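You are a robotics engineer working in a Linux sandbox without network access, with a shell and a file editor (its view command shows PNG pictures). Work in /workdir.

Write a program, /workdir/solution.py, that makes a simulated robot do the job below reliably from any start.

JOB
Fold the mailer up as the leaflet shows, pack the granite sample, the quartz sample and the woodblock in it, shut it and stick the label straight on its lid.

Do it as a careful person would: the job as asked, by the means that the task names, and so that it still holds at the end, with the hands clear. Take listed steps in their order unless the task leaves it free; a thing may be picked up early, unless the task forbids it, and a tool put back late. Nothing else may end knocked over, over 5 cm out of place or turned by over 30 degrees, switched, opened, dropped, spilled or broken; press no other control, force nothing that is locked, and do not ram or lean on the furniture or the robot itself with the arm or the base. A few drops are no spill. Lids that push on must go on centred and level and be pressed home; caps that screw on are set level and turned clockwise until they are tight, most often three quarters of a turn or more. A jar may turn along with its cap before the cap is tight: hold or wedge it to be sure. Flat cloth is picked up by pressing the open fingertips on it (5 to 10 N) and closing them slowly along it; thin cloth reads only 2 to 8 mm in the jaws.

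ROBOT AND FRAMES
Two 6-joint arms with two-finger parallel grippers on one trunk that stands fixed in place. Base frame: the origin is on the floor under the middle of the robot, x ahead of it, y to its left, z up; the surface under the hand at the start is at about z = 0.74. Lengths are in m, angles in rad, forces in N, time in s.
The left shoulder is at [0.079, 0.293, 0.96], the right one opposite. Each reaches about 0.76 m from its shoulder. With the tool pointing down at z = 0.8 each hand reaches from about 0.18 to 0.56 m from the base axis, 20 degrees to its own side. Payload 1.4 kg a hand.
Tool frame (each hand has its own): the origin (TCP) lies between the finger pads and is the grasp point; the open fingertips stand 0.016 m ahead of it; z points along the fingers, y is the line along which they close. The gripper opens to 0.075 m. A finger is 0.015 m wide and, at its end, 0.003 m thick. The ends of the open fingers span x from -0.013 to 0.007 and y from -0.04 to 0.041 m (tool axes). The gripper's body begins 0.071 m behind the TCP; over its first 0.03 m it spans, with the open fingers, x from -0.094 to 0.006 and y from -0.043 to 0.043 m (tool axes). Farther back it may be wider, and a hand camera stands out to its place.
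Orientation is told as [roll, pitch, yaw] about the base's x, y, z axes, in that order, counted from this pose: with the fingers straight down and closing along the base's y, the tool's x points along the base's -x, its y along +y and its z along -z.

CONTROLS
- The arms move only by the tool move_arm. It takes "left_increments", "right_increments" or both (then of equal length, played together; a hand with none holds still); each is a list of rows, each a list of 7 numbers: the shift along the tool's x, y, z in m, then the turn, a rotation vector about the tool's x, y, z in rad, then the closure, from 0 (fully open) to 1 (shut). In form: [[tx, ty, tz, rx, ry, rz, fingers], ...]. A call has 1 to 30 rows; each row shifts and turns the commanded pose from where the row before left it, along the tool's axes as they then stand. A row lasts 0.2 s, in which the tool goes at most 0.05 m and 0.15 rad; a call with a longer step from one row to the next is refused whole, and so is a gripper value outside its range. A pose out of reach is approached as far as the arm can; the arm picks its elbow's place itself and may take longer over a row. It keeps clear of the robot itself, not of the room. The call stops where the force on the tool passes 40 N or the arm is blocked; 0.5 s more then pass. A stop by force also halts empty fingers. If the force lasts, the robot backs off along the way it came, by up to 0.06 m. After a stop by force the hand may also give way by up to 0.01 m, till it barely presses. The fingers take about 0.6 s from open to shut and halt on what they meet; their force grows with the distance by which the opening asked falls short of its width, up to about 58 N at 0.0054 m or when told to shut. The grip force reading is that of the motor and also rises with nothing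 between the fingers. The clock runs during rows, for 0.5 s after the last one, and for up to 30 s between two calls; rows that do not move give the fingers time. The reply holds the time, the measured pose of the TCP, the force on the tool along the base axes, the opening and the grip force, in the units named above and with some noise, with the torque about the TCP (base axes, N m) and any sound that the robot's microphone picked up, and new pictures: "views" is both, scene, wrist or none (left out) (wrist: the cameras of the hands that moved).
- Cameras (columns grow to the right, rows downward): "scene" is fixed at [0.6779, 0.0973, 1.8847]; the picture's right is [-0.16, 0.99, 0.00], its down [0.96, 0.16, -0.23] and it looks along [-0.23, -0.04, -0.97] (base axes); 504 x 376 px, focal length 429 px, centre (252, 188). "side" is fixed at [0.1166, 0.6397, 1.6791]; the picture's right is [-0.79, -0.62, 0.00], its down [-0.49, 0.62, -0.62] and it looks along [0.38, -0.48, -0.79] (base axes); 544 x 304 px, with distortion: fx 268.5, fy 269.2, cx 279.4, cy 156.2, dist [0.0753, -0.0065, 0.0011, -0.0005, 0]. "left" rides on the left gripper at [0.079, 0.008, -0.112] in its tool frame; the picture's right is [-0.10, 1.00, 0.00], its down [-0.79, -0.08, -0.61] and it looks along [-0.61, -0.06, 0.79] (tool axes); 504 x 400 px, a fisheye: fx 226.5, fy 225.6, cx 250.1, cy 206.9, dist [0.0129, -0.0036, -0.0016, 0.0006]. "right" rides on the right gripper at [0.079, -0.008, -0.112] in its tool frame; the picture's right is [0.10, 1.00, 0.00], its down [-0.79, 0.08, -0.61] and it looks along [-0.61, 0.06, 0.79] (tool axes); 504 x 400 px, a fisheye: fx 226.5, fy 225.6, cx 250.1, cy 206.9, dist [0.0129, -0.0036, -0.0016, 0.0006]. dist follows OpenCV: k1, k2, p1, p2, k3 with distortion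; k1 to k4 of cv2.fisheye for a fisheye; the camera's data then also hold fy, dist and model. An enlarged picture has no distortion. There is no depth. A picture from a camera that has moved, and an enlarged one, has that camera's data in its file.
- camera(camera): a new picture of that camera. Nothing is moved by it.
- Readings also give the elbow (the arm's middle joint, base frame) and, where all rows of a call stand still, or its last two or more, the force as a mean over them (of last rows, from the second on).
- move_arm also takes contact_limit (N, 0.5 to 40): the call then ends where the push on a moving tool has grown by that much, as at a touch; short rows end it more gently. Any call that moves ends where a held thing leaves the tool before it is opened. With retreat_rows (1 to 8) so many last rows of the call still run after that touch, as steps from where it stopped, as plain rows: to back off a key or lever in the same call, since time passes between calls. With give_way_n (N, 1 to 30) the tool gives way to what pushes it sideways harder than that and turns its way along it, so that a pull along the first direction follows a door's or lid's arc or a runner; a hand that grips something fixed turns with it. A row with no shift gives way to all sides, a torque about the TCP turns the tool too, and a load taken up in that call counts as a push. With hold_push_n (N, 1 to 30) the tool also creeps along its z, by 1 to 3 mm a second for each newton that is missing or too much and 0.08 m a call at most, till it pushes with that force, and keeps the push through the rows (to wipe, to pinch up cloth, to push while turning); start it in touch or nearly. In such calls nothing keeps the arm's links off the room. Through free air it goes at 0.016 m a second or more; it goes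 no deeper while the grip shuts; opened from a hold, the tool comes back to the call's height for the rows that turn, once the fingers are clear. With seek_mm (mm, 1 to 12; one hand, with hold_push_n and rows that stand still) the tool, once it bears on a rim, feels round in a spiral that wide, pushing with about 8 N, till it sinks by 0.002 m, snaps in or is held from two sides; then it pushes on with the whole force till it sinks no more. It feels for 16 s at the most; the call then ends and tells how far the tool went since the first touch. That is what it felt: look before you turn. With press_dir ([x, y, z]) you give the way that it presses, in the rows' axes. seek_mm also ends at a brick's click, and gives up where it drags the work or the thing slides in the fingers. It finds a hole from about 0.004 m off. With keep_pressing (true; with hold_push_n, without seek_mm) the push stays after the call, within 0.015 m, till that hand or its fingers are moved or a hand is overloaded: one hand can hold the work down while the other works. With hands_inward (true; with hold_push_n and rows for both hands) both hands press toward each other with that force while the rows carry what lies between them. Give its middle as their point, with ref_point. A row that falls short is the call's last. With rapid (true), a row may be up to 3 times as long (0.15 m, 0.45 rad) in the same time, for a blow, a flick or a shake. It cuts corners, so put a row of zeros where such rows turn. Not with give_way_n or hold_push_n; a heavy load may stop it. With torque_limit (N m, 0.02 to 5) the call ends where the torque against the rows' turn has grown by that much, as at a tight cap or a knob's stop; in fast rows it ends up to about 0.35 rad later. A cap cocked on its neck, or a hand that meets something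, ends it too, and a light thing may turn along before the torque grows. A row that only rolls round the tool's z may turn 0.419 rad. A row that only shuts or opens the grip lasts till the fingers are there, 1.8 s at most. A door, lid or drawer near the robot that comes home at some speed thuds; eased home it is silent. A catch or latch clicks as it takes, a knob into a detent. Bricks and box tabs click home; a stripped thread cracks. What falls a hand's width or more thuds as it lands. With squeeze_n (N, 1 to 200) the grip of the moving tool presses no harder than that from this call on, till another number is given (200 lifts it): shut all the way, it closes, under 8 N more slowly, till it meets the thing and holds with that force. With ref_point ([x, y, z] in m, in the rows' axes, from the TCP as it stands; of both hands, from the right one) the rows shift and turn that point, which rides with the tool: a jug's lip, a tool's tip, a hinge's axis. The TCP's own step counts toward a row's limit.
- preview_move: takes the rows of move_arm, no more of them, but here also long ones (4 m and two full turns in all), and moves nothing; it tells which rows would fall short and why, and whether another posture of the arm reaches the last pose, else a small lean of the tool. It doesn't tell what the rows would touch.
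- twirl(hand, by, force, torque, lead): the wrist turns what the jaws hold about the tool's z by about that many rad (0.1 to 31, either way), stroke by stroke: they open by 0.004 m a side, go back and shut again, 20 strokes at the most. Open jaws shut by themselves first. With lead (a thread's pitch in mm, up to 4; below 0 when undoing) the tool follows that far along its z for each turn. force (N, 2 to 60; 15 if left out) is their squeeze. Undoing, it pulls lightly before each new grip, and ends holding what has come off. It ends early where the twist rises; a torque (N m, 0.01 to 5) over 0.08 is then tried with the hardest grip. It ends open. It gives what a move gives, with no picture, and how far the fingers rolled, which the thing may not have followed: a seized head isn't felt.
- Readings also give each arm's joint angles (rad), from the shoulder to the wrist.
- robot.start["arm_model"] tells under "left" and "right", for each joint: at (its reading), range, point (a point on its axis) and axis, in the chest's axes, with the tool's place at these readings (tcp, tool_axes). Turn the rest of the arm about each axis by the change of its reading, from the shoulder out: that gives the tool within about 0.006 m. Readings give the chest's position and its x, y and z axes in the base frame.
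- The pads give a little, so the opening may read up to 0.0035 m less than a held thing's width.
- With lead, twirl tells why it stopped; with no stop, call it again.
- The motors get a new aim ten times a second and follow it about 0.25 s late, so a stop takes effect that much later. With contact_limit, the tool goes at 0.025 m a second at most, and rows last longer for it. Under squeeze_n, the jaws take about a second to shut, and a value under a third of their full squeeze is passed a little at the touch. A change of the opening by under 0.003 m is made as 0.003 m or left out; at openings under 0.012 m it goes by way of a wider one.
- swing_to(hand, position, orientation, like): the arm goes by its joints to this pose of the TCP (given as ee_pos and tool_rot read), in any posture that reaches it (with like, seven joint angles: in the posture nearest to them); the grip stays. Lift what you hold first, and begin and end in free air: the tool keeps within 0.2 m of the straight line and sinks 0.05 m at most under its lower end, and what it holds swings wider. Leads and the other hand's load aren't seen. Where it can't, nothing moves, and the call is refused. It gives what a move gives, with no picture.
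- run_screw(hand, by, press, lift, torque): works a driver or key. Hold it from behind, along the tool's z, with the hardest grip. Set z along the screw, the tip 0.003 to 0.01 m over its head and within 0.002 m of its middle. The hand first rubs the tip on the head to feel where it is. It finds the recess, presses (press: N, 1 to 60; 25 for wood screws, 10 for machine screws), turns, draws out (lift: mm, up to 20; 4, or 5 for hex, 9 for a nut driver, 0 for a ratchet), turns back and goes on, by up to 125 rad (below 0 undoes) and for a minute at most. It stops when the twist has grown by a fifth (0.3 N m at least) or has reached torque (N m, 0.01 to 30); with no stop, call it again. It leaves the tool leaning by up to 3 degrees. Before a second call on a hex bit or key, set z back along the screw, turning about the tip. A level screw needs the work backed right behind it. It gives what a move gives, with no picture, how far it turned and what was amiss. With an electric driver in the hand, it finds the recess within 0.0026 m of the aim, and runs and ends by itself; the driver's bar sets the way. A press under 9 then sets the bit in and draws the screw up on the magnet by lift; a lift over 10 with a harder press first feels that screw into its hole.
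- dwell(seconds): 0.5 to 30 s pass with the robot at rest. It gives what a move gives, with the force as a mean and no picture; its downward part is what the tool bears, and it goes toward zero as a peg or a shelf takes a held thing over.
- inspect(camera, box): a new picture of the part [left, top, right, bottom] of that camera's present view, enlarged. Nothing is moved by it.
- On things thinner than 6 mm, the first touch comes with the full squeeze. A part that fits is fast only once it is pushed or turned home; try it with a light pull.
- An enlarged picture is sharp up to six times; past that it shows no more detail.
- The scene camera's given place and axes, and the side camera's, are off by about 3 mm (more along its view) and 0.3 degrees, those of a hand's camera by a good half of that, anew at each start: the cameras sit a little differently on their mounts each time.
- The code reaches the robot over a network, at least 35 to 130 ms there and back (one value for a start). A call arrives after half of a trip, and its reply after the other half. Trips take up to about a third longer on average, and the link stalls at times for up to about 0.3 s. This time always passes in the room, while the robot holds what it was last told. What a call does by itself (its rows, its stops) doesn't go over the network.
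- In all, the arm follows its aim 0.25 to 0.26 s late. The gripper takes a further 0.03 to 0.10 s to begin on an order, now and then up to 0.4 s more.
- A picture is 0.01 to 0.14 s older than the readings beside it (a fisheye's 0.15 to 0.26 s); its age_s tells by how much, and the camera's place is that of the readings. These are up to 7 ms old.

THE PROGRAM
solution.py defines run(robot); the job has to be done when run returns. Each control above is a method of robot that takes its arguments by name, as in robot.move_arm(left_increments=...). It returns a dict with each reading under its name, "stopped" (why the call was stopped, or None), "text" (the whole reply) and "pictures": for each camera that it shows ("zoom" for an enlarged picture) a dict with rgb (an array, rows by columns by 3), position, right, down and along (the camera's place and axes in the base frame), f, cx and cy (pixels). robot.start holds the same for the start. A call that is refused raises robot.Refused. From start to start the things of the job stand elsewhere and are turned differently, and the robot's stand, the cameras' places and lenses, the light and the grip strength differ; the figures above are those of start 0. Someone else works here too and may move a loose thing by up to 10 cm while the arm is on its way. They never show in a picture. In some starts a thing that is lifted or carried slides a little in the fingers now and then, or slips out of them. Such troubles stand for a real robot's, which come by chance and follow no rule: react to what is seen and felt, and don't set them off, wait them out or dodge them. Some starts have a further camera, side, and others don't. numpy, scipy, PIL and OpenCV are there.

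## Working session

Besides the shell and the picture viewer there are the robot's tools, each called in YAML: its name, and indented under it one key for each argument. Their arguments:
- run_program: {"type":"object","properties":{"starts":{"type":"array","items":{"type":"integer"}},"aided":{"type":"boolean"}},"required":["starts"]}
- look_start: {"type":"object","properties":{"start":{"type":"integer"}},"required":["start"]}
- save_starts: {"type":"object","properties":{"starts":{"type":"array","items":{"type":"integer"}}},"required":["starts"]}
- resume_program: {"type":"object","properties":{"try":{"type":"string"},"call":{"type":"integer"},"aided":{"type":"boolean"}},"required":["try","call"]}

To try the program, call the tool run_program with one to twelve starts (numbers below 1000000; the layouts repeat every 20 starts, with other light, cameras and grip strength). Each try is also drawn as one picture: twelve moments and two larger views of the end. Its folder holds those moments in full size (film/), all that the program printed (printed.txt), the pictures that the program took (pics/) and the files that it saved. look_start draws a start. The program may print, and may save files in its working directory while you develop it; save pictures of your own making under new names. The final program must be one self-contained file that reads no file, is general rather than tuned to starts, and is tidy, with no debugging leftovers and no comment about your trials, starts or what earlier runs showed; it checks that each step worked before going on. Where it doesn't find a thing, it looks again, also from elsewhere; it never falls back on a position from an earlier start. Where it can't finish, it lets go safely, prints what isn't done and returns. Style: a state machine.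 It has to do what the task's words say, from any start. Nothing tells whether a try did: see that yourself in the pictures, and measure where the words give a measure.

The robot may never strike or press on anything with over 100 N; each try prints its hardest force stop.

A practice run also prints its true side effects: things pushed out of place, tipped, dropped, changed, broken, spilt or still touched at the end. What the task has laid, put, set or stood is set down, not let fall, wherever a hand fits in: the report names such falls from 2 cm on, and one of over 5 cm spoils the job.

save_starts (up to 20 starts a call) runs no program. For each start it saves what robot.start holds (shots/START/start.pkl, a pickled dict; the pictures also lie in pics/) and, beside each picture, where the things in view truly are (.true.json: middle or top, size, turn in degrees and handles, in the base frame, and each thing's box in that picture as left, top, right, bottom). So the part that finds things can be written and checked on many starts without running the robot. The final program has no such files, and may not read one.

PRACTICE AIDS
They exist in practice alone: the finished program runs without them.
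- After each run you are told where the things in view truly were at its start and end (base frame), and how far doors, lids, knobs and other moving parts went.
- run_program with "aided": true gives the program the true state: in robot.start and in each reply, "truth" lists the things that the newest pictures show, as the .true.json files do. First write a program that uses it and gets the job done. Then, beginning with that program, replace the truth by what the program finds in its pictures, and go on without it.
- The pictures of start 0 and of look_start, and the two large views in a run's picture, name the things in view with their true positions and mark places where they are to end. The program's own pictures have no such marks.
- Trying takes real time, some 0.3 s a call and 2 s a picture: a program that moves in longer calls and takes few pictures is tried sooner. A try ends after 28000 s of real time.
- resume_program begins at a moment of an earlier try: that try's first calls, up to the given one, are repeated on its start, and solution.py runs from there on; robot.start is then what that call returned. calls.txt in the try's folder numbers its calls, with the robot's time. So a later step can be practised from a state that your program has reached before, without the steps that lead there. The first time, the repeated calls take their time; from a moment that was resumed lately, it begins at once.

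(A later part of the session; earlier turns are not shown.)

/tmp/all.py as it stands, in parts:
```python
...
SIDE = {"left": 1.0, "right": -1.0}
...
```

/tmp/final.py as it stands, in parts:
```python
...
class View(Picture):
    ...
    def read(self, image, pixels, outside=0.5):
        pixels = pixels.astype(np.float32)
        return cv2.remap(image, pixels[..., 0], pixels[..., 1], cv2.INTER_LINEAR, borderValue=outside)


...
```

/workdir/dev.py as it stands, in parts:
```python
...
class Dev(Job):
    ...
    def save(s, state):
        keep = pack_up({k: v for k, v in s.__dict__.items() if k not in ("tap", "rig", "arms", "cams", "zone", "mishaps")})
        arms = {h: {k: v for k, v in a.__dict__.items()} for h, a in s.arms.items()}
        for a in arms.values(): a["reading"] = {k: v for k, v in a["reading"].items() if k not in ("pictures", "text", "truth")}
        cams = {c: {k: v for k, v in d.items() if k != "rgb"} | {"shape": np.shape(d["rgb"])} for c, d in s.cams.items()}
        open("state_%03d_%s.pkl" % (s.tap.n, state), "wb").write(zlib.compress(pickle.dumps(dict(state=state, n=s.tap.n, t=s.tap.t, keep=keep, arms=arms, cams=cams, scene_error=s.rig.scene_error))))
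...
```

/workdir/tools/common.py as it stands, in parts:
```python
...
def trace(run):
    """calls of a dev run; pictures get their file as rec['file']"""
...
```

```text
truly, at the start (base frame, m): mailer middle [0.497, 0.134, 0.741], turned 164.0 degrees; granite sample middle [0.667, 0.324, 0.749], turned 136.0 degrees; mailer inside top [0.496, 0.13, 0.743], turned 164.0 degrees; quartz sample middle [0.407, 0.306, 0.749], turned -77.0 degrees; woodblock middle [0.508, -0.275, 0.749], turned -91.0 degrees; label middle [0.705, -0.188, 0.815], turned -81.0 degrees; mailer right inner wall middle [0.3, 0.19, 0.741], turned to -0.0 degrees (shut 90.0, open 0.0); mailer right wall top middle [0.333, 0.181, 0.741], turned to -0.0 degrees (shut 90.0, open 0.0); mailer right outer wall middle [0.367, 0.171, 0.741], turned to -0.0 degrees (shut 90.0, open 0.0); mailer right front ear middle [0.4, 0.254, 0.741], turned to -0.0 degrees (shut 90.0, open 0.0); mailer right back ear middle [0.351, 0.083, 0.741], turned to 0.0 degrees (shut 90.0, open 0.0); mailer front wall middle [0.521, 0.221, 0.741], turned to 0.0 degrees (shut 90.0, open 0.0); mailer right lid wing middle [0.336, -0.008, 0.741], turned to 0.0 degrees (shut 90.0, open 0.0); mailer back wall middle [0.472, 0.047, 0.741], turned to -0.0 degrees (shut 90.0, open 0.0); mailer lid middle [0.447, -0.039, 0.741], turned to -0.0 degrees (shut 90.0, open 0.0); mailer left front ear middle [0.643, 0.185, 0.741], turned to -0.0 degrees (shut 90.0, open 0.0)
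truly, at the end (base frame, m): mailer middle [0.383, 0.059, 0.741], turned -92.0 degrees; granite sample middle [0.385, 0.059, 0.752], turned 88.0 degrees; mailer inside top [0.387, 0.059, 0.743], turned -92.0 degrees; quartz sample middle [0.388, 0.112, 0.752], turned -89.0 degrees; woodblock middle [0.389, 0.006, 0.752], turned -95.0 degrees; label middle [0.387, 0.032, 0.804], turned -92.0 degrees; mailer left front ear middle [0.353, 0.16, 0.772], turned to 89.5 degrees (shut 90.0, open 0.0); mailer left wall top middle [0.386, 0.159, 0.805], turned to 85.3 degrees (shut 90.0, open 0.0); mailer left outer wall middle [0.386, 0.162, 0.773], turned to 89.6 degrees (shut 90.0, open 0.0); mailer left inner wall middle [0.386, 0.155, 0.774], turned to 94.1 degrees (shut 90.0, open 0.0); mailer left lid wing middle [0.387, 0.15, 0.779], turned to 92.9 degrees (shut 90.0, open 0.0); mailer left back ear middle [0.418, 0.158, 0.771], turned to 89.5 degrees (shut 90.0, open 0.0)
truly, parts that move: mailer right inner wall turns from 90 (shut) to 0 (open) degrees: -0 at the start, -0.3 to 110.6 on the way, 97.8 at the end; mailer right wall top turns from 90 (shut) to 0 (open) degrees: -0 at the start, -0 to 95.2 on the way, 81.5 at the end; mailer right outer wall turns from 90 (shut) to 0 (open) degrees: -0 at the start, -0.1 to 90 on the way, 89.6 at the end; mailer right front ear turns from 90 (shut) to 0 (open) degrees: -0 at the start, -23.1 to 155.6 on the way, 89.5 at the end; mailer right back ear turns from 90 (shut) to 0 (open) degrees: 0 at the start, 0 to 164.2 on the way, 89.5 at the end; mailer front wall turns from 90 (shut) to 0 (open) degrees: 0 at the start, -0.1 to 144.8 on the way, 89.2 at the end; mailer right lid wing turns from 90 (shut) to 0 (open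) degrees: 0 at the start, -0.1 to 160.4 on the way, 95.1 at the end; mailer back wall turns from 90 (shut) to 0 (open) degrees: -0 at the start, -0.1 to 91.2 on the way, 91.2 at the end

start 236: the program ran to its end; ended at 955 s after 432 calls; force stops 1, the hardest at 40 N; side effects: none; picture: runs/069_start236/film.png
truly, at the start (base frame, m): mailer middle [0.352, 0.002, 0.741], turned 29.0 degrees; granite sample middle [0.365, 0.371, 0.749], turned 68.0 degrees; mailer inside top [0.35, 0.006, 0.743], turned 29.0 degrees; quartz sample middle [0.526, 0.446, 0.749], turned -139.0 degrees; woodblock middle [0.308, -0.274, 0.749], turned -148.0 degrees; label middle [0.411, -0.256, 0.815], turned -63.0 degrees; mailer right lid wing middle [0.367, 0.216, 0.741], turned to 0.0 degrees (shut 90.0, open 0.0); mailer lid middle [0.266, 0.16, 0.741], turned to -0.0 degrees (shut 90.0, open 0.0); mailer right back ear middle [0.42, 0.141, 0.741], turned to 0.0 degrees (shut 90.0, open 0.0); mailer left outer wall middle [0.234, -0.062, 0.741], turned to -0.0 degrees (shut 90.0, open 0.0); mailer tuck flap middle [0.225, 0.235, 0.741], turned to -0.0 degrees (shut 90.0, open 0.0); mailer left wall top middle [0.203, -0.079, 0.741], turned to -0.0 degrees (shut 90.0, open 0.0); mailer back wall middle [0.309, 0.082, 0.741], turned to -0.0 degrees (shut 90.0, open 0.0); mailer left front ear middle [0.284, -0.137, 0.741], turned to -0.0 degrees (shut 90.0, open 0.0); mailer left inner wall middle [0.173, -0.096, 0.741], turned to -0.0 degrees (shut 90.0, open 0.0); mailer left back ear middle [0.199, 0.02, 0.741], turned to 0.0 degrees (shut 90.0, open 0.0)
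truly, at the end (base frame, m): mailer middle [0.386, 0.097, 0.741], turned -93.0 degrees; granite sample middle [0.389, 0.096, 0.752], turned 86.0 degrees; mailer inside top [0.39, 0.096, 0.743], turned -93.0 degrees; quartz sample middle [0.393, 0.149, 0.752], turned -90.0 degrees; woodblock middle [0.387, 0.042, 0.752], turned -98.0 degrees; label middle [0.383, 0.069, 0.804], turned -93.0 degrees; mailer left front ear middle [0.358, 0.198, 0.772], turned to 89.5 degrees (shut 90.0, open 0.0); mailer left wall top middle [0.392, 0.197, 0.805], turned to 86.4 degrees (shut 90.0, open 0.0); mailer left outer wall middle [0.392, 0.2, 0.773], turned to 89.6 degrees (shut 90.0, open 0.0); mailer left inner wall middle [0.391, 0.193, 0.774], turned to 92.9 degrees (shut 90.0, open 0.0); mailer left lid wing middle [0.391, 0.187, 0.779], turned to 92.7 degrees (shut 90.0, open 0.0); label feeder middle [0.449, -0.237, 0.777], turned -63.0 degrees; mailer left back ear middle [0.424, 0.195, 0.771], turned to 89.5 degrees (shut 90.0, open 0.0); mailer front wall middle [0.326, 0.1, 0.773], turned to 89.2 degrees (shut 90.0, open 0.0); mailer tuck flap middle [0.329, 0.1, 0.772], turned to 88.8 degrees (shut 90.0, open 0.0); mailer lid middle [0.386, 0.097, 0.802], turned to 90.9 degrees (shut 90.0, open 0.0)
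truly, parts that move: mailer right lid wing turns from 90 (shut) to 0 (open) degrees: 0 at the start, 0 to 161.7 on the way, 95.4 at the end; mailer lid turns from 90 (shut) to 0 (open) degrees: -0 at the start, -12.8 to 91.4 on the way, 90.9 at the end; mailer right back ear turns from 90 (shut) to 0 (open) degrees: 0 at the start, 0 to 162.2 on the way, 89.5 at the end; mailer left outer wall turns from 90 (shut) to 0 (open) degrees: -0 at the start, -0 to 90.4 on the way, 89.6 at the end; mailer tuck flap turns from 90 (shut) to 0 (open) degrees: -0 at the start, -0.1 to 136.2 on the way, 88.8 at the end; mailer left wall top turns from 90 (shut) to 0 (open) degrees: -0 at the start, -0.1 to 98.4 on the way, 86.4 at the end; mailer back wall turns from 90 (shut) to 0 (open) degrees: -0 at the start, -0.1 to 91.2 on the way, 91.2 at the end; mailer left front ear turns from 90 (shut) to 0 (open) degrees: -0 at the start, -20.6 to 157.2 on the way, 89.5 at the end

start 239: the program ran to its end; ended at 1018 s after 464 calls; force stops 1, the hardest at 40 N; side effects: none; picture: runs/069_start239/film.png
truly, at the start (base frame, m): mailer middle [0.417, 0.176, 0.741], turned 136.0 degrees; granite sample middle [0.337, 0.403, 0.749], turned 135.0 degrees; mailer inside top [0.414, 0.174, 0.743], turned 136.0 degrees; quartz sample middle [0.489, 0.382, 0.749], turned -50.0 degrees; woodblock middle [0.322, -0.201, 0.749], turned -46.0 degrees; label middle [0.493, -0.218, 0.815], turned -81.0 degrees; mailer tuck flap middle [0.235, -0.016, 0.741], turned to -0.0 degrees (shut 90.0, open 0.0); mailer right front ear middle [0.387, 0.328, 0.741], turned to -0.0 degrees (shut 90.0, open 0.0); mailer right wall top middle [0.294, 0.293, 0.741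], turned to 0.0 degrees (shut 90.0, open 0.0); mailer right outer wall middle [0.319, 0.269, 0.741], turned to -0.0 degrees (shut 90.0, open 0.0); mailer right inner wall middle [0.269, 0.317, 0.741], turned to 0.0 degrees (shut 90.0, open 0.0); mailer lid middle [0.294, 0.046, 0.741], turned to -0.0 degrees (shut 90.0, open 0.0); mailer left lid wing middle [0.377, -0.034, 0.741], turned to 0.0 degrees (shut 90.0, open 0.0); mailer right back ear middle [0.264, 0.199, 0.741], turned to 0.0 degrees (shut 90.0, open 0.0); mailer front wall middle [0.479, 0.242, 0.741], turned to 0.0 degrees (shut 90.0, open 0.0); mailer back wall middle [0.355, 0.111, 0.741], turned to -0.0 degrees (shut 90.0, open 0.0)
truly, at the end (base frame, m): mailer middle [0.383, 0.081, 0.741], turned -92.0 degrees; granite sample middle [0.385, 0.081, 0.752], turned 88.0 degrees; mailer inside top [0.387, 0.081, 0.743], turned -92.0 degrees; quartz sample middle [0.392, 0.133, 0.752], turned -89.0 degrees; woodblock middle [0.387, 0.028, 0.752], turned -97.0 degrees; label middle [0.383, 0.055, 0.804], turned -92.0 degrees; mailer left front ear middle [0.354, 0.183, 0.772], turned to 89.5 degrees (shut 90.0, open 0.0); mailer left wall top middle [0.387, 0.181, 0.805], turned to 81.4 degrees (shut 90.0, open 0.0); mailer left outer wall middle [0.387, 0.185, 0.773], turned to 89.6 degrees (shut 90.0, open 0.0); mailer left inner wall middle [0.387, 0.177, 0.775], turned to 97.9 degrees (shut 90.0, open 0.0); mailer left lid wing middle [0.387, 0.172, 0.779], turned to 92.6 degrees (shut 90.0, open 0.0); mailer left back ear middle [0.419, 0.18, 0.771], turned to 89.5 degrees (shut 90.0, open 0.0); mailer front wall middle [0.324, 0.084, 0.773], turned to 89.2 degrees (shut 90.0, open 0.0);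 mailer tuck flap middle [0.327, 0.083, 0.772], turned to 88.5 degrees (shut 90.0, open 0.0); mailer lid middle [0.383, 0.081, 0.802], turned to 91.1 degrees (shut 90.0, open 0.0); label feeder middle [0.536, -0.211, 0.777], turned -81.0 degrees
truly, parts that move: mailer tuck flap turns from 90 (shut) to 0 (open) degrees: -0 at the start, -2.3 to 133 on the way, 88.5 at the end; mailer right front ear turns from 90 (shut) to 0 (open) degrees: -0 at the start, -17 to 155.5 on the way, 89.5 at the end; mailer right wall top turns from 90 (shut) to 0 (open) degrees: 0 at the start, 0 to 98.6 on the way, 85 at the end; mailer right outer wall turns from 90 (shut) to 0 (open) degrees: -0 at the start, -3 to 90.8 on the way, 89.6 at the end; mailer right inner wall turns from 90 (shut) to 0 (open) degrees: 0 at the start, -1.6 to 110.1 on the way, 94.3 at the end; mailer lid turns from 90 (shut) to 0 (open) degrees: -0 at the start, -15.1 to 91.2 on the way, 91.1 at the end; mailer left lid wing turns from 90 (shut) to 0 (open) degrees: 0 at the start, 0 to 156.1 on the way, 92.6 at the end; mailer right back ear turns from 90 (shut) to 0 (open) degrees: 0 at the start, 0 to 162.7 on the way, 89.5 at the end
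```

```bash
cd /workdir; grep -c leant runs/069_start*/log.txt | tr '\n' ' '; echo; grep -h "TEXT" runs/069_start*/log.txt | sed 's/#[0-9]*//' | cut -c1-110 | grep -i -v "heard\|mean force" | sed 's/[0-9.]\+/N/g' | sort | uniq -c | sort -rn | head -14; echo; awk '/== sides/{f=1} f' runs/069_start230/log.txt | cut -c1-230 | head -50
```

```text
runs/069_start221/log.txt:0 runs/069_start224/log.txt:0 runs/069_start225/log.txt:0 runs/069_start226/log.txt:0 runs/069_start227/log.txt:0 runs/069_start228/log.txt:0 runs/069_start230/log.txt:0 runs/069_start231/log.txt:0 runs/069_start233/log.txt:0 runs/069_start235/log.txt:0 runs/069_start236/log.txt:0 runs/069_start239/log.txt:0 
    306    TEXT  head pan, tilt: [-N, N]
     22    TEXT  stopped in row N (right hand): the held thing left the tool; the commanded pose is now the measured o
     12    TEXT  stopped in row N (left hand): the held thing left the tool; the commanded pose is now the measured on
      5    TEXT  stopped in row N (right hand): the held thing left the tool; the commanded pose is now the measured 
      5    TEXT  stopped in row N (left hand): the held thing left the tool; the commanded pose is now the measured o
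      2    TEXT  stopped in row N (right hand): the force on the tool passed its limit at N N (the readings are from 
      2    TEXT  left hand out of reach, approached as far as the arm can: row N (row N: the arm would meet the other 
      1    TEXT  stopped in row N (right hand): the arm was blocked (hand on something outside); the commanded pose is
      1    TEXT  stopped in row N (right hand): the arm was blocked (hand on something outside); the commanded pose i
      1    TEXT  stopped in row N (left hand): the force on the tool passed its limit at N N (the readings are from a
      1    TEXT  stopped in row N (left hand): the force on the tool passed its limit at N N (the readings are from 

== sides #176 t351
  look #179 right n=298  
hold l [-50   8   4] d[ 1 -2  1] F[  0   1 -21] w0.0/41
pried #182 t366 r [197   0  85] d[-19   0 -12] F[-2  1 -1] w70.3/1 l [-50   8   4] d[ 2 -2  1] F[  0   1 -21] w0.0/41
  look #184 right n=231 ro 2/? rt 28/? 
caught #186 t376 r [172  10  75] d[ 5 -3 -5] F[-1  0  1] w43.4/0 l [-51   7   5] d[ 3 -2  1] F[ -1   1 -20] w0.0/41
folded #187 t379 r [58  0 97] d[-5 -2 -1] F[-1  0  0] w34.4/0 l [-51   7   5] d[ 2 -2  1] F[  0   1 -21] w0.0/41
  look #189 right n=428 ro 1/? rt 32/? 
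TROUBLE the right outer panel is folded by 1 degrees only
failed #191 t384 r [144  -2 157] d[-1 -1 -2] F[0 0 0] w45.4/0 |  | 
  look #197 None n=542  
== sides #197 t391
  look #200 right n=285  
hold l [-50   8   4] d[ 1 -2  1] F[  1   2 -21] w0.0/41
caught #202 t408 r [172  10  74] d[ 4 -3 -5] F[-2  0  2] w43.4/0 l [-50   8   4] d[ 1 -2  1] F[  0   1 -20] w0.0/41
folded #203 t411 r [55  0 95] d[-3 -2 -1] F[-1  1  0] w34.4/0 l [-50   8   4] d[ 1 -1  1] F[  1   1 -22] w0.0/41
  look #205 right n=379 ro 0/? rt 34/? 
TROUBLE the right outer panel is folded by 0 degrees only
failed #207 t416 r [142  -2 156] d[0 2 0] F[0 0 1] w43.7/0 |  | 
  look #213 None n=502  
== sides #213 t423
  look #216 right n=282  
hold l [-50   8   4] d[ 1 -1  0] F[  0   1 -20] w0.0/38
caught #218 t441 r [171  10  73] d[ 2 -2 -1] F[-2  0  1] w43.4/0 l [-50   8   4] d[2 0 1] F[  0  -1 -19] w0.0/38
folded #219 t444 r [53  0 92] d[-5 -3  0] F[-1  0  0] w34.2/0 l [-50   8   4] d[ 2 -1  1] F[  0   1 -21] w0.0/38
  look #221 right n=417 ro 0/? rt 36/? 
TROUBLE the right outer panel is folded by 0 degrees only
failed #223 t449 r [141  -2 155] d[ 2 -2  0] F[0 0 0] w43.4/0 |  | 
  look #229 None n=513  
== sides #229 t456
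  look #232 right n=287  
hold l [-50   8   4] d[ 0 -2  0] F[  0   0 -18] w0.0/39
caught #234 t474 r [171  10  73] d[ 2 -2 -2] F[-2  0  0] w42.6/1 l [-50   8   4] d[ 0 -3  0] F[  0   1 -20] w0.0/39
folded #235 t476 r [52  0 92] d[-3 -1 -1] F[-1  0  0] w33.6/0 l [-50   8   4] d[ 0 -2  0] F[  0   1 -20] w0.0/39
  look #237 right n=403 ro 0/? rt 38/? 
TROUBLE the right outer panel is folded by 0 degrees only
failed #239 t482 r [141  -2 155] d[1 0 1] F[-1  1  0] w44.2/0 |  | 
  look #245 None n=505  
```

```bash
cd /workdir && for s in 221 225; do awk '/== tuck/{f=1} /== take_label/{f=0} f' runs/069_start$s/log.txt | cut -c1-170 | grep -v "^drawn\|TEXT" | head -34; echo; done; for r in 067 069; do echo $r; for d in runs/${r}_start*; do awk '/== shut/{f=1} f&&/look/{print; exit}' $d/log.txt | awk '{printf "%s %s | ", $6,$8}'; done; echo; done
```

```text
== tuck #334 t771
gripped #335 t778 r [ 46  59 211] d[ 0 -2 -5] F[-1  0  0] w2.0/53 l [-64 -59  48] d[-4 -3 -4] F[ 0 -1 -9] w2.6/53
cranked #336 t782 r [ 46  80 173] d[ 0  1 10] F[-2  5 -4] w2.0/54 l [-64 -59  48] d[-3  0 -4] F[-1 -2 -8] w2.6/53
tuck bent #338 t798 r [ 91  41 226] d[ 1 -2 -2] F[ 1 -2  0] w30.2/0 l [-64 -59  48] d[-3 -1 -4] F[  0   0 -10] w2.6/53
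== shut #338 t798
  look #346 right n=158 lid 2/? tuck 60/? 
over #347 t813 r [ 36  15 226] d[ 0 -3  1] F[-1  1  0] w67.9/0
pushed #348 t817 r [ 36  11 161] d[  5   6 -13] F[0 0 0] w61.8/1
over #350 t822 r [ 36  21 223] d[0 0 0] F[-1  2  0] w67.6/0
pushed #351 t826 r [ 36  14 164] d[  7   5 -14] F[0 2 0] w61.8/0
TROUBLE the fingertip has slid off the tuck flap
failed #354 t831 r [ 36  10 240] d[-1 -2  1] F[-1  2  2] w71.6/0 |  | 
  look #360 None n=372  
== shut #360 t839
  look #364 right n=153 lid 1/? tuck 101/? 
over #365 t853 r [ 36  14 213] d[ 0 -2  0] F[0 1 0] w67.6/0
pushed #366 t857 r [ 36  13 162] d[  4   6 -10] F[-1  2  0] w61.5/0
over #368 t862 r [ 36  20 212] d[0 0 1] F[0 1 0] w67.0/0
pushed #369 t867 r [ 36  17 165] d[  4   8 -13] F[0 0 0] w61.2/0
TROUBLE the fingertip has slid off the tuck flap
failed #372 t871 r [ 36  10 240] d[-2  0  3] F[-1  3  0] w71.9/0 |  | 
  look #378 None n=392  
== shut #378 t879
  look #382 right n=142 lid 1/? tuck 60/? 
over #383 t894 r [ 36  18 227] d[0 0 2] F[-1  2  1] w67.9/0
pushed #384 t898 r [ 36  11 162] d[  6   7 -15] F[0 0 0] w62.1/0
over #386 t903 r [ 36  23 224] d[ 1 -1  0] F[-1  2  1] w67.9/0
pushed #387 t908 r [ 36  17 165] d[1 1 0] F[ 0  1 -3] w62.1/0
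swung #388 t909 r [ 36  15 160] d[0 7 2] F[-1  2 -4] w62.1/1
gripped 6 #391 t914 r [ 36  31 147] d[ 2  2 -3] F[ 0 -3 -3] w37.4/3
opened #399 t926 r [ 36 -32  83] d[ 5 -5 -7] F[-1  1 -2] w49.9/1
pressed #400 t928 r [ 36 -36  68] d[3 0 2] F[ -2   1 -14] w49.6/0
  look #404 right n=147  
shut 108 65 #405 t934 r [130 -45 131] d[ 2 -3  0] F[0 0 0] w49.9/0

== tuck #296 t715
gripped #297 t721 r [ 46  59 211] d[ 2  0 -3] F[-1  1  0] w2.2/51 l [-64 -59  48] d[-1 -1 -4] F[  0   0 -12] w2.5/51
cranked #298 t726 r [ 46  80 173] d[5 0 7] F[-2  3 -3] w2.2/51 l [-64 -59  48] d[-1  0 -4] F[  0  -1 -10] w2.5/51
tuck bent #300 t741 r [ 91  41 226] d[ 4 -3  0] F[ 0 -1  0] w30.2/0 l [-64 -59  48] d[-1  0 -4] F[  1   0 -13] w2.5/51
== shut #300 t741
  look #306 right n=224 lid -4/? tuck 60/? 
over #307 t754 r [ 36  31 230] d[ 1 -3  1] F[0 2 1] w67.8/0
pushed #308 t759 r [ 36  22 166] d[  7   2 -16] F[ 1 -1  0] w61.9/0
over #310 t763 r [ 36  36 227] d[ 1 -3  0] F[-1  2  0] w67.8/0
pushed #311 t768 r [ 36  28 168] d[  8   2 -16] F[ 0 -1  0] w61.9/0
TROUBLE the fingertip has slid off the tuck flap
failed #314 t772 r [ 36  10 240] d[ 1 -1 -1] F[ 2 -3  0] w71.7/0 |  | 
  look #320 None n=282  
== shut #320 t780
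  look #324 right n=179 lid -3/? tuck 100/? 
over #325 t791 r [ 36  21 215] d[ 1 -2  1] F[-1  1  0] w68.9/0
pushed #326 t796 r [ 36  20 165] d[ 6  6 -9] F[0 1 0] w63.0/0
over #328 t801 r [ 36  27 214] d[ 1 -3  0] F[-1  1  1] w66.9/0
pushed #329 t805 r [ 36  26 167] d[  6   4 -11] F[ 0  0 -1] w61.0/0
TROUBLE the fingertip has slid off the tuck flap
failed #332 t809 r [ 36  10 240] d[ 2 -2  2] F[-1  1  2] w71.7/0 |  | 
  look #338 None n=284  
== shut #338 t818
  look #340 right n=177 lid -3/? tuck 60/? 
over #341 t828 r [ 36  29 230] d[ 1 -6  2] F[-1  1  1] w68.9/0
pushed #342 t832 r [ 36  24 165] d[  8   2 -14] F[ 0 -1  0] w62.7/0
over #344 t837 r [ 36  34 226] d[ 2 -2  1] F[-1  1  1] w66.9/0
pushed #345 t842 r [ 36  26 168] d[ 3 -2  7] F[ 0  2 -5] w61.3/1
swung #346 t843 r [ 36  22 163] d[0 7 1] F[-1  4 -4] w61.3/1
gripped 7 #349 t848 r [ 36  37 149] d[ 2 -6 -3] F[ 0  1 -1] w37.2/3
opened #358 t861 r [ 36 -32  83] d[ 4  1 -5] F[ 0 -2 -1] w50.1/0
pressed #359 t863 r [ 36 -36  68] d[4 3 0] F[ -2   1 -11] w49.8/0
  look #361 right n=159  
shut 126 65 #362 t867 r [131 -48 130] d[ 4 -4 -3] F[ 1 -1  0] w49.8/0

067
-2/? 60/? | -0/? 60/? | 4/? 60/? | -2/? 60/? | -3/? 60/? | 0/? 60/? | -0/? 60/? | -1/? 60/? | 0/? 60/? | 0/? 60/? | -1/? 60/? | 2/? 60/? | 
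069
2/? 60/? | -7/? 58/? | -4/? 60/? | -0/? 60/? | 1/? 60/? | -0/? 60/? | -4/? 60/? | -4/? 60/? | -3/? 60/? | -2/? 60/? | -3/? 60/? | 
```

```bash
cd /workdir && ls runs/069_start221/pics | awk -F_ '$1>=340 && $1<=362' | grep png | tr '\n' ' '; echo; ls runs/069_start225/pics | awk -F_ '$1>=300 && $1<=322' | grep png | tr '\n' ' '; echo; ls runs/069_start230/pics | grep png | tail -22 | tr '\n' ' '; echo; cat tools/see.py | head -20; for r in 067 069; do for d in runs/${r}_start*; do echo -n "${d: -3}: "; awk '/== shut/{f=1} /== take_label/{f=0} f&&/^(over|pushed)/' $d/log.txt | head -2 | sed 's/.*r \[/[/; s/ w.*//' | tr '\n' ' '; grep -h "^cranked" $d/log.txt | tail -1 | sed 's/.*r \[[^]]*\]//; s/ w.*//'; done; done
```

```text
342_scene.png 345_right.png 349_right.png 354_right.png 358_right.png 
302_scene.png 305_left.png 309_left.png 315_right.png 318_right.png 
228_left.png 229_right.png 230_zoom.png 234_zoom.png 238_right.png 243_right.png 245_left.png 246_right.png 247_zoom.png 252_zoom.png 255_right.png 261_right.png 263_left.png 264_right.png 265_zoom.png 269_zoom.png 272_right.png 278_right.png 280_left.png 281_right.png 282_zoom.png 286_zoom.png 
"""see.py cols scale RUN:n,n,.. [RUN:n..] -> view/a.png (pictures by call number)"""
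exec(open('/workdir/tools/common.py').read())
cols,scale=int(sys.argv[1]),float(sys.argv[2]);ims=[]
for a in sys.argv[3:]:
    run,ns=a.split(':');tr=trace(run)
    for n in ns.split(','):
        over=n.endswith('o');r=tr[int(n.rstrip('o'))]
        im=overlay(placed(r),Mailer(*r['mailer']),1,allrim=True) if over else Image.open(r['file']).convert('RGB')
        if r['cams'][0] in SIDE: im=im.rotate(180)
        im=im.resize((int(im.width*scale),int(im.height*scale)),Image.BICUBIC);ImageDraw.Draw(im).text((3,3),'%s #%s %s'%(run,n,r['opts'].get('camera')),fill=(255,255,0));ims.append(im)
W,H=max(i.width for i in ims),max(i.height for i in ims)
M=Image.new('RGB',(W*min(cols,len(ims)),H*-(-len(ims)//cols)))
for k,im in enumerate(ims): M.paste(im,(k%cols*W,k//cols*H))
M.save('/workdir/view/a.png')
180: [ 36  25 229] d[-1 -2  0] F[0 1 0] [ 36  17 164] d[ 0 -5  0] F[-1  3 -3]  d[5 2 8] F[-2  4 -2]
182: [ 36  22 228] d[ 1 -2  0] F[-1  1  0] [ 36  15 163] d[ 0 -1  4] F[-1  3 -4]  d[3 0 8] F[-2  4 -3]
183: [ 36  10 224] d[ 0 -2  2] F[0 2 0] [ 36   7 159] d[  4   6 -11] F[0 1 0]  d[ 0 -1  9] F[-3  5 -4]
185: [ 36  26 229] d[ 0 -1  0] F[0 2 1] [ 36  17 164] d[-3 -3  3] F[-1  3 -4]  d[4 1 9] F[-3  5 -2]
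187: [ 36  29 230] d[ 1 -1  0] F[-1  2  1] [ 36  19 165] d[ 1 -1  4] F[-1  1 -5]  d[2 1 9] F[-1  5 -3]
189: [ 36  20 228] d[0 0 0] F[-1  2  1] [ 36  12 162] d[ 0 -1 -1] F[-1  3 -3]  d[2 0 8] F[-2  5 -3]
191: [ 36  22 228] d[-1  1  2] F[-1  1  0] [ 36  12 163] d[ 1 -1 -1] F[ 0  1 -3]  d[1 0 7] F[-2  4 -3]
192: [ 36  23 228] d[ 0 -2  3] F[0 1 1] [ 36  16 163] d[  4   5 -13] F[ 0  0 -1]  d[ 2  0 10] F[-2  5 -4]
194: [ 36  21 228] d[0 2 0] F[0 1 1] [ 36  10 163] d[0 1 2] F[-1  1 -4]  d[ 1  0 10] F[-2  5 -4]
195: [ 36  21 228] d[1 0 2] F[-1  2  1] [ 36  12 163] d[  7   6 -13] F[0 0 0]  d[ 1  0 11] F[-1  6 -5]
197: [ 36  24 228] d[ 1  1 -1] F[-1  1  0] [ 36  13 164] d[ 2 -1 -2] F[-1  2 -3]  d[1 1 8] F[-2  6 -4]
198: [ 36  17 227] d[-2  1  1] F[-1  2  0] [ 36   9 161] d[  5   6 -12] F[0 1 0]  d[2 1 5] F[-1  3 -1]
221: [ 36  15 226] d[ 0 -3  1] F[-1  1  0] [ 36  11 161] d[  5   6 -13] F[0 0 0]  d[ 0  1 10] F[-2  5 -4]
224: [ 36  38 232] d[-1  0  0] F[0 1 1] [ 36  24 168] d[ 0 -2  1] F[-1  1 -4]  d[1 0 9] F[-2  5 -4]
225: [ 36  31 230] d[ 1 -3  1] F[0 2 1] [ 36  22 166] d[  7   2 -16] F[ 1 -1  0]  d[5 0 7] F[-2  3 -3]
226: [ 36  21 228] d[0 0 4] F[0 1 0] [ 36  13 163] d[  7   4 -14] F[0 2 0]  d[1 0 9] F[ 0  3 -3]
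227: [ 36  19 227] d[ 0 -1 -1] F[-1  2  1] [ 36  12 162] d[  6   7 -13] F[0 0 0]  d[ 0  1 10] F[-1  4 -4]
228: [ 36  22 228] d[-2  0  2] F[-1  2  0] [ 36  13 163] d[  5   4 -14] F[0 0 0]  d[ 1  0 10] F[-2  5 -3]
230: 231: [ 36  30 230] d[ 0 -1  0] F[-1  2  1] [ 36  19 165] d[-1 -2  0] F[ 0  2 -3]  d[0 0 9] F[-1  4 -3]
233: [ 36  31 230] d[ 1 -3  1] F[-2  2  1] [ 36  23 166] d[  7   3 -17] F[0 1 0]  d[4 2 6] F[-1  4 -2]
235: [ 36  27 229] d[0 0 0] F[-1  1  1] [ 36  16 165] d[ 1 -3  2] F[-1  2 -4]  d[ 3  2 11] F[-4  5 -5]
236: [ 36  25 229] d[-2 -1 -6] F[0 1 0] [ 36  16 164] d[-2 -1  3] F[-1  1 -4]  d[-3  0  8] F[ 0  4 -2]
239: [ 36  27 229] d[ 1 -1  1] F[-1  2  1] [ 36  18 165] d[  7   3 -14] F[0 1 0]  d[5 2 8] F[-3  5 -3]
```

```bash
cd /workdir && python3 tools/see.py 3 0.9 069_start221:346o,364o,382o 069_start225:306o,324o,340o 2>&1 | tail -3; for r in 067 069; do for d in runs/${r}_start*; do echo -n "${d: -3}: "; awk '/== shut/{f=1} /== take_label/{f=0} f&&/^(pushed|swung|gripped)/' $d/log.txt | sed 's/^\(.\).*r \[[^]]*\] d/\1/; s/ F.*//' | tr '\n' ' '; grep -h "^gripped -\?[0-9]* #" $d/log.txt | tail -1 | cut -c1-11; done; done | grep "p.*p"
```

```text
180: p[ 0 -5  0] s[0 4 4] g[-1 -5  0] gripped 7 #
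182: p[ 0 -1  4] s[0 9 5] g[ 2 -2 -1] gripped 7 #
183: p[  4   6 -11] p[-1  1  1] s[-1  7  0] g[ 2  1 -6] gripped 11 
185: p[-3 -3  3] s[-3  6  3] g[-2 -2 -2] gripped 6 #
187: p[ 1 -1  4] s[1 7 5] g[-1 -8  1] gripped 7 #
189: p[ 0 -1 -1] s[0 7 1] g[ 2  0 -6] gripped 8 #
191: p[ 1 -1 -1] s[1 3 0] g[ 2 -3 -5] gripped 9 #
192: p[  4   5 -13] p[-1  0  2] s[-1  6  2] g[ 1 -1 -1] gripped 6 #
194: p[0 1 2] s[0 6 6] g[-1 -8  3] gripped 10 
195: p[  7   6 -13] p[0 0 2] s[1 9 4] g[ 1  3 -1] gripped 4 #
197: p[ 2 -1 -2] s[2 4 1] g[ 1  0 -3] gripped 5 #
198: p[  5   6 -12] p[ 0  2 -4] s[-1  6 -3] g[-1  4 -3] gripped 6 #
221: p[  5   6 -13] p[  7   5 -14] p[  4   6 -10] p[  4   8 -13] p[  6   7 -15] p[1 1 0] s[0 7 2] g[ 2  2 -3] gripped 6 #
224: p[ 0 -2  1] s[1 1 1] g[ 0 -6 -1] gripped 3 #
225: p[  7   2 -16] p[  8   2 -16] p[ 6  6 -9] p[  6   4 -11] p[  8   2 -14] p[ 3 -2  7] s[0 7 1] g[ 2 -6 -3] gripped 7 #
226: p[  7   4 -14] p[-2  2 10] s[-2 14  8] g[ 1 -3 -4] gripped 9 #
227: p[  6   7 -13] p[ 0  0 -4] s[ 0  7 -1] g[ 0 -1 -5] gripped 9 #
228: p[  5   4 -14] p[-1  1  0] s[-1  5  2] g[ 0 -1 -4] gripped 7 #
230: 231: p[-1 -2  0] s[-1  3  2] g[ 1 -4 -4] gripped 5 #
233: p[  7   3 -17] p[-1 -2  1] s[-1  5  3] g[-2 -7  0] gripped 6 #
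235: p[ 1 -3  2] s[1 7 2] g[ 1 -2 -3] gripped 5 #
236: p[-2 -1  3] s[ 4  6 -9] g[  4  -6 -15] gripped 12 
239: p[  7   3 -14] p[ 1 -2  3] s[1 6 1] g[ 1 -6 -4] gripped 7 #
```

View /workdir/view/a.png

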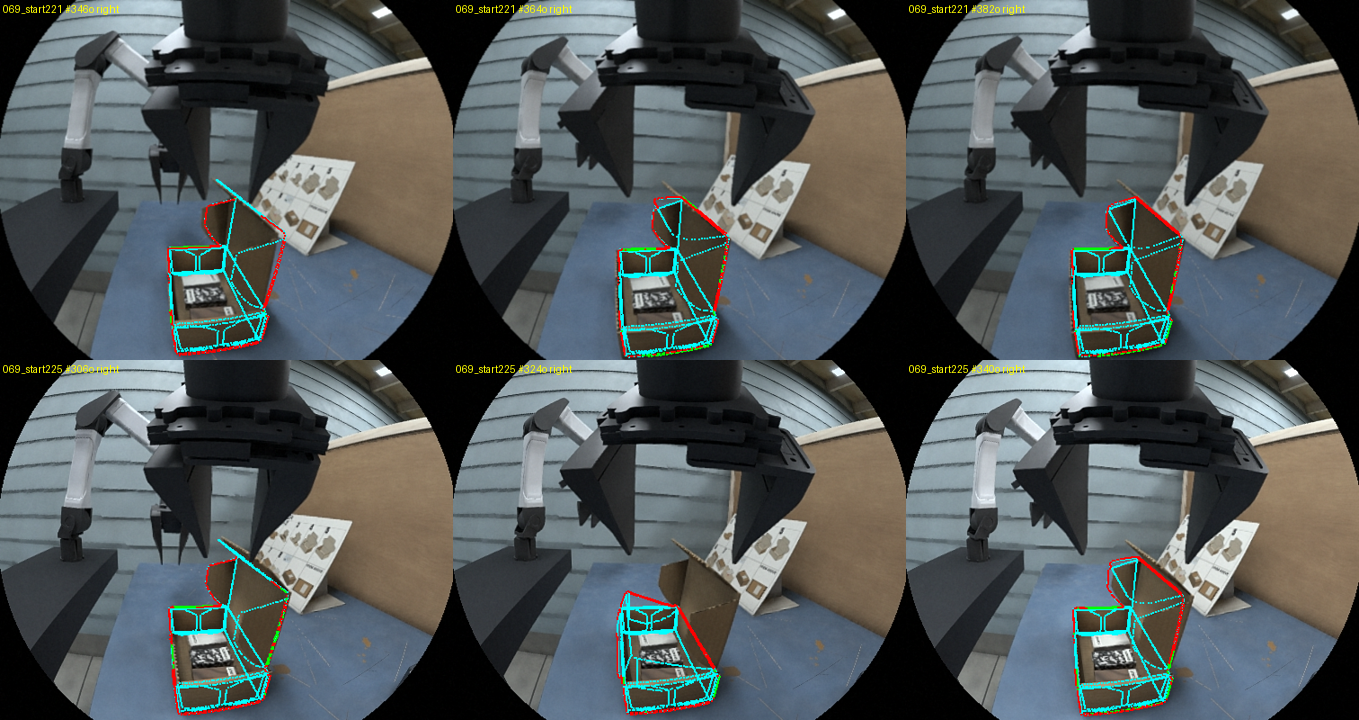

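```bash
cd /workdir && python3 tools/see.py 3 0.8 069_start230:184,189,193,200,232,241 2>&1 | tail -3; awk '/== shut/{f=1} /== take_label/{f=0} f' runs/069_start236/log.txt | cut -c1-110 | grep "^drawn\|^gripped\|^swung\|^opened"; for r in 065 066 067 069; do for d in runs/${r}_start*; do awk -v s=${d: -3} '/== sides/{f=1} /== to_last/{f=0} f&&/look.* [lr]o /{printf "%s,%s ", $6,$8} f&&/^caught/{sub(/.*\] d/,"",$0); c=1} END{print s}' $d/log.txt; done; done | sed 's/\/[-0-9?]*//g' | paste - - | column -t -s$'\t' | cut -c1-170; grep -h "^caught" runs/069_start2{21,24,25,26,27}/log.txt | grep "\[1[5-9][0-9] " | grep " w4[0-9]" | cut -c1-70
```

```text
swung #361 t824 r [ 36  14 159] d[ 4  6 -9] F[ 1 -2 -4] w62.2/1
gripped 12 #364 t829 r [ 36  35 148] d[  4  -6 -15] F[ 2 -1 -1] w37.8/2
drawn 14 to -3, 0.0, 3.5 #366 t831 r [ 36  20 143] d[-13  22  31] F[-1 -1 -8] w38.1/4
drawn 24 to 29, 1.9, 4.9 #367 t833 r [ 36   7 135] d[-2 -6 -4] F[ 0  1 -3] w38.2/5
drawn 34 to 40, 1.1, 2.8 #370 t836 r [ 36  -4 125] d[  3 -10  -4] F[-1  0 -6] w37.9/3
drawn 44 to 49, 0.1, 3.6 #372 t838 r [ 36 -14 113] d[ 2 -8 -3] F[ 0  1 -6] w37.9/4
drawn 54 to 58, -0.6, 3.0 #373 t840 r [ 36 -21 100] d[ 4 -7 -4] F[-1  1 -4] w37.9/3
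drawn 62 to 64, -1.0, 2.3 #374 t841 r [ 36 -25  89] d[ 1 -4 -3] F[ 1  2 -4] w37.8/2
drawn 70 to 72, -1.0, 2.9 #375 t842 r [ 36 -28  77] d[ 1 -3 -3] F[ 0  1 -3] w37.9/3
opened #376 t846 r [ 36 -32  83] d[ 2  0 -5] F[ 0 -1 -2] w50.4/1
caught #145 t303 r [184   2  96] d[-2 -3  0] F[-1  0  0] w43.2/0 l [-5
caught #178 t375 l [174  10  77] d[-1 -1 -1] F[-1 -1  0] w43.5/1 r [-5
caught #178 t355 r [173  10  76] d[-1 -3 -4] F[0 1 1] w42.8/0 l [-51  
caught #192 t388 l [173  10  76] d[-1 -2 -2] F[0 0 0] w43.4/1 r [-51  
caught #153 t331 r [173  10  75] d[-1 -5  1] F[-2  1  1] w43.1/1 l [-5
caught #166 t362 l [182   4  93] d[-3 -4 -1] F[-1 -1  2] w43.1/1 r [-5
caught #181 t384 r [172  10  74] d[ 0 -3 -4] F[-1  1  2] w42.7/0 l [-5
caught #194 t416 l [182   4  92] d[-4 -4 -3] F[-3 -1  0] w43.2/0 r [-5
caught #175 t361 r [172  10  75] d[ 0 -4 -2] F[-1  1  2] w42.8/0 l [-5
caught #189 t393 l [173  10  76] d[-1 -1 -2] F[-1 -2  2] w43.4/1 r [-5bash: column: command not found
```

View /workdir/view/a.png

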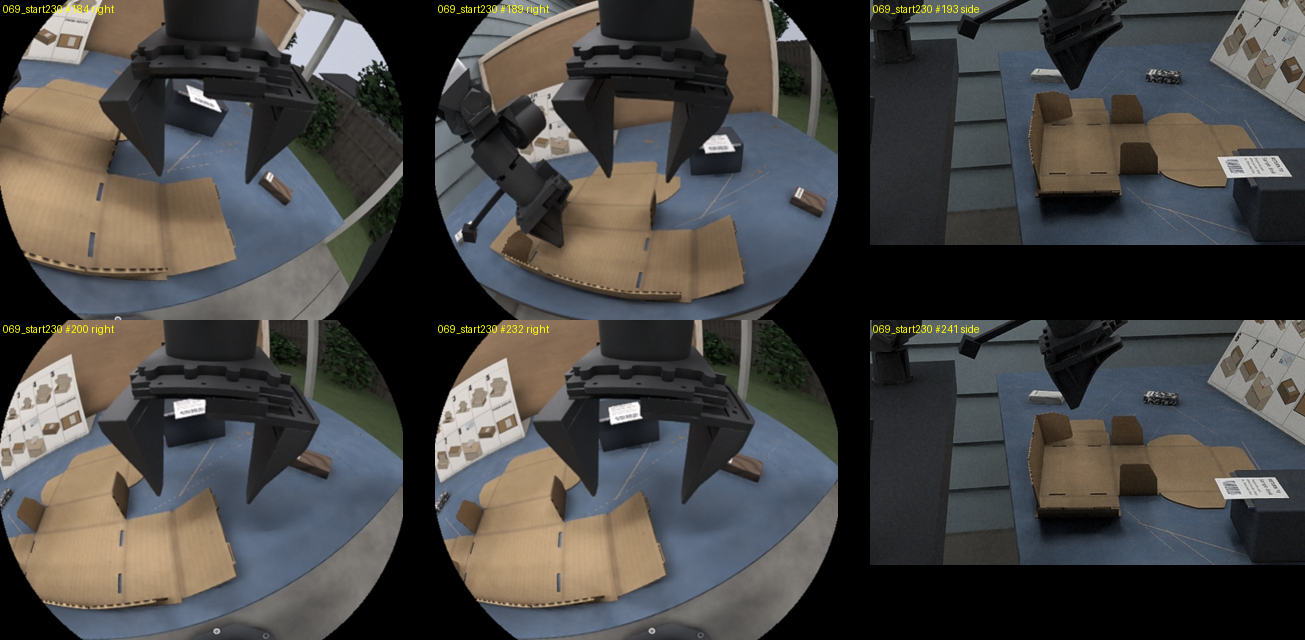

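```bash
cd /workdir && awk '/== ears/{f=1} /== sides/{f=0} f' runs/069_start230/log.txt | cut -c1-120 | head -16; python3 - <<'EOF'
exec(open('/workdir/tools/common.py').read())
tr=trace('069_start230');ims=[]
for n,box in ((193,(180,70,380,270)),(192,None),(197,None),(200,(0,200,330,400))):
    r=tr[n];im=Image.open(r['file']).convert('RGB')
    if r['cams'][0] in SIDE: im=im.rotate(180)
    if box: im=im.crop(box)
    k=440/im.height;im=im.resize((int(im.width*k),440),Image.BICUBIC)
    im=Image.fromarray(np.clip((np.asarray(im)/255.)**0.6*255,0,255).astype(np.uint8));ims.append(im)
M=Image.new('RGB',(1320,880));M.paste(ims[0],(0,0));M.paste(ims[1],(600,0));M.paste(ims[2],(0,440));M.paste(ims[3],(594,440));M.save('/workdir/view/a.png')
EOF
```

```text
== ears #130 t241
  look #132 right n=408 fron 95/? 
hold l [-60  25   6] d[ 0 -2 -1] F[  0   0 -21] w0.0/36
ear folded #135 t258 r [ 63 -39  19] d[  0 -13   2] F[-2  1 -1] w0.0/41 l [-60  25   6] d[-1  2 -1] F[  0   0 -20] w0.0/
  look #139 right n=358 fron 90/? rfe 82/? 
  look #141 right n=258  
pried #143 t274 r [141  85  37] d[ 6 -2 -2] F[-5  1 -2] w50.1/1 l [-60  23   7] d[-1  2 -1] F[  1   0 -20] w0.0/37
  look #145 right n=282 rbe 12/? 
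caught #146 t282 r [132  89  35] d[ 2 -1  0] F[-2  1 -2] w32.2/1 l [-61  22   6] d[-1  2 -1] F[  0   0 -21] w0.0/36
folded #147 t285 r [60 85 19] d[-1  1  0] F[-2  1 -1] w26.0/0 l [-61  22   6] d[-1  2 -1] F[  0   0 -20] w0.0/36
  look #149 right n=270 rbe 84/? 
== ears #150 t290
  look #152 left n=402 fron 96/? 
hold r [-60  25   6] d[ 0 -2  2] F[  0   0 -19] w0.0/41
ear folded #155 t307 l [ 63 -39  19] d[ 0 -5  0] F[-1  0 -1] w0.0/41 r [-60  25   6] d[ 0 -2  2] F[  0   1 -19] w0.0/40
  look #157 left n=334 fron 83/? lfe 82/? 
```

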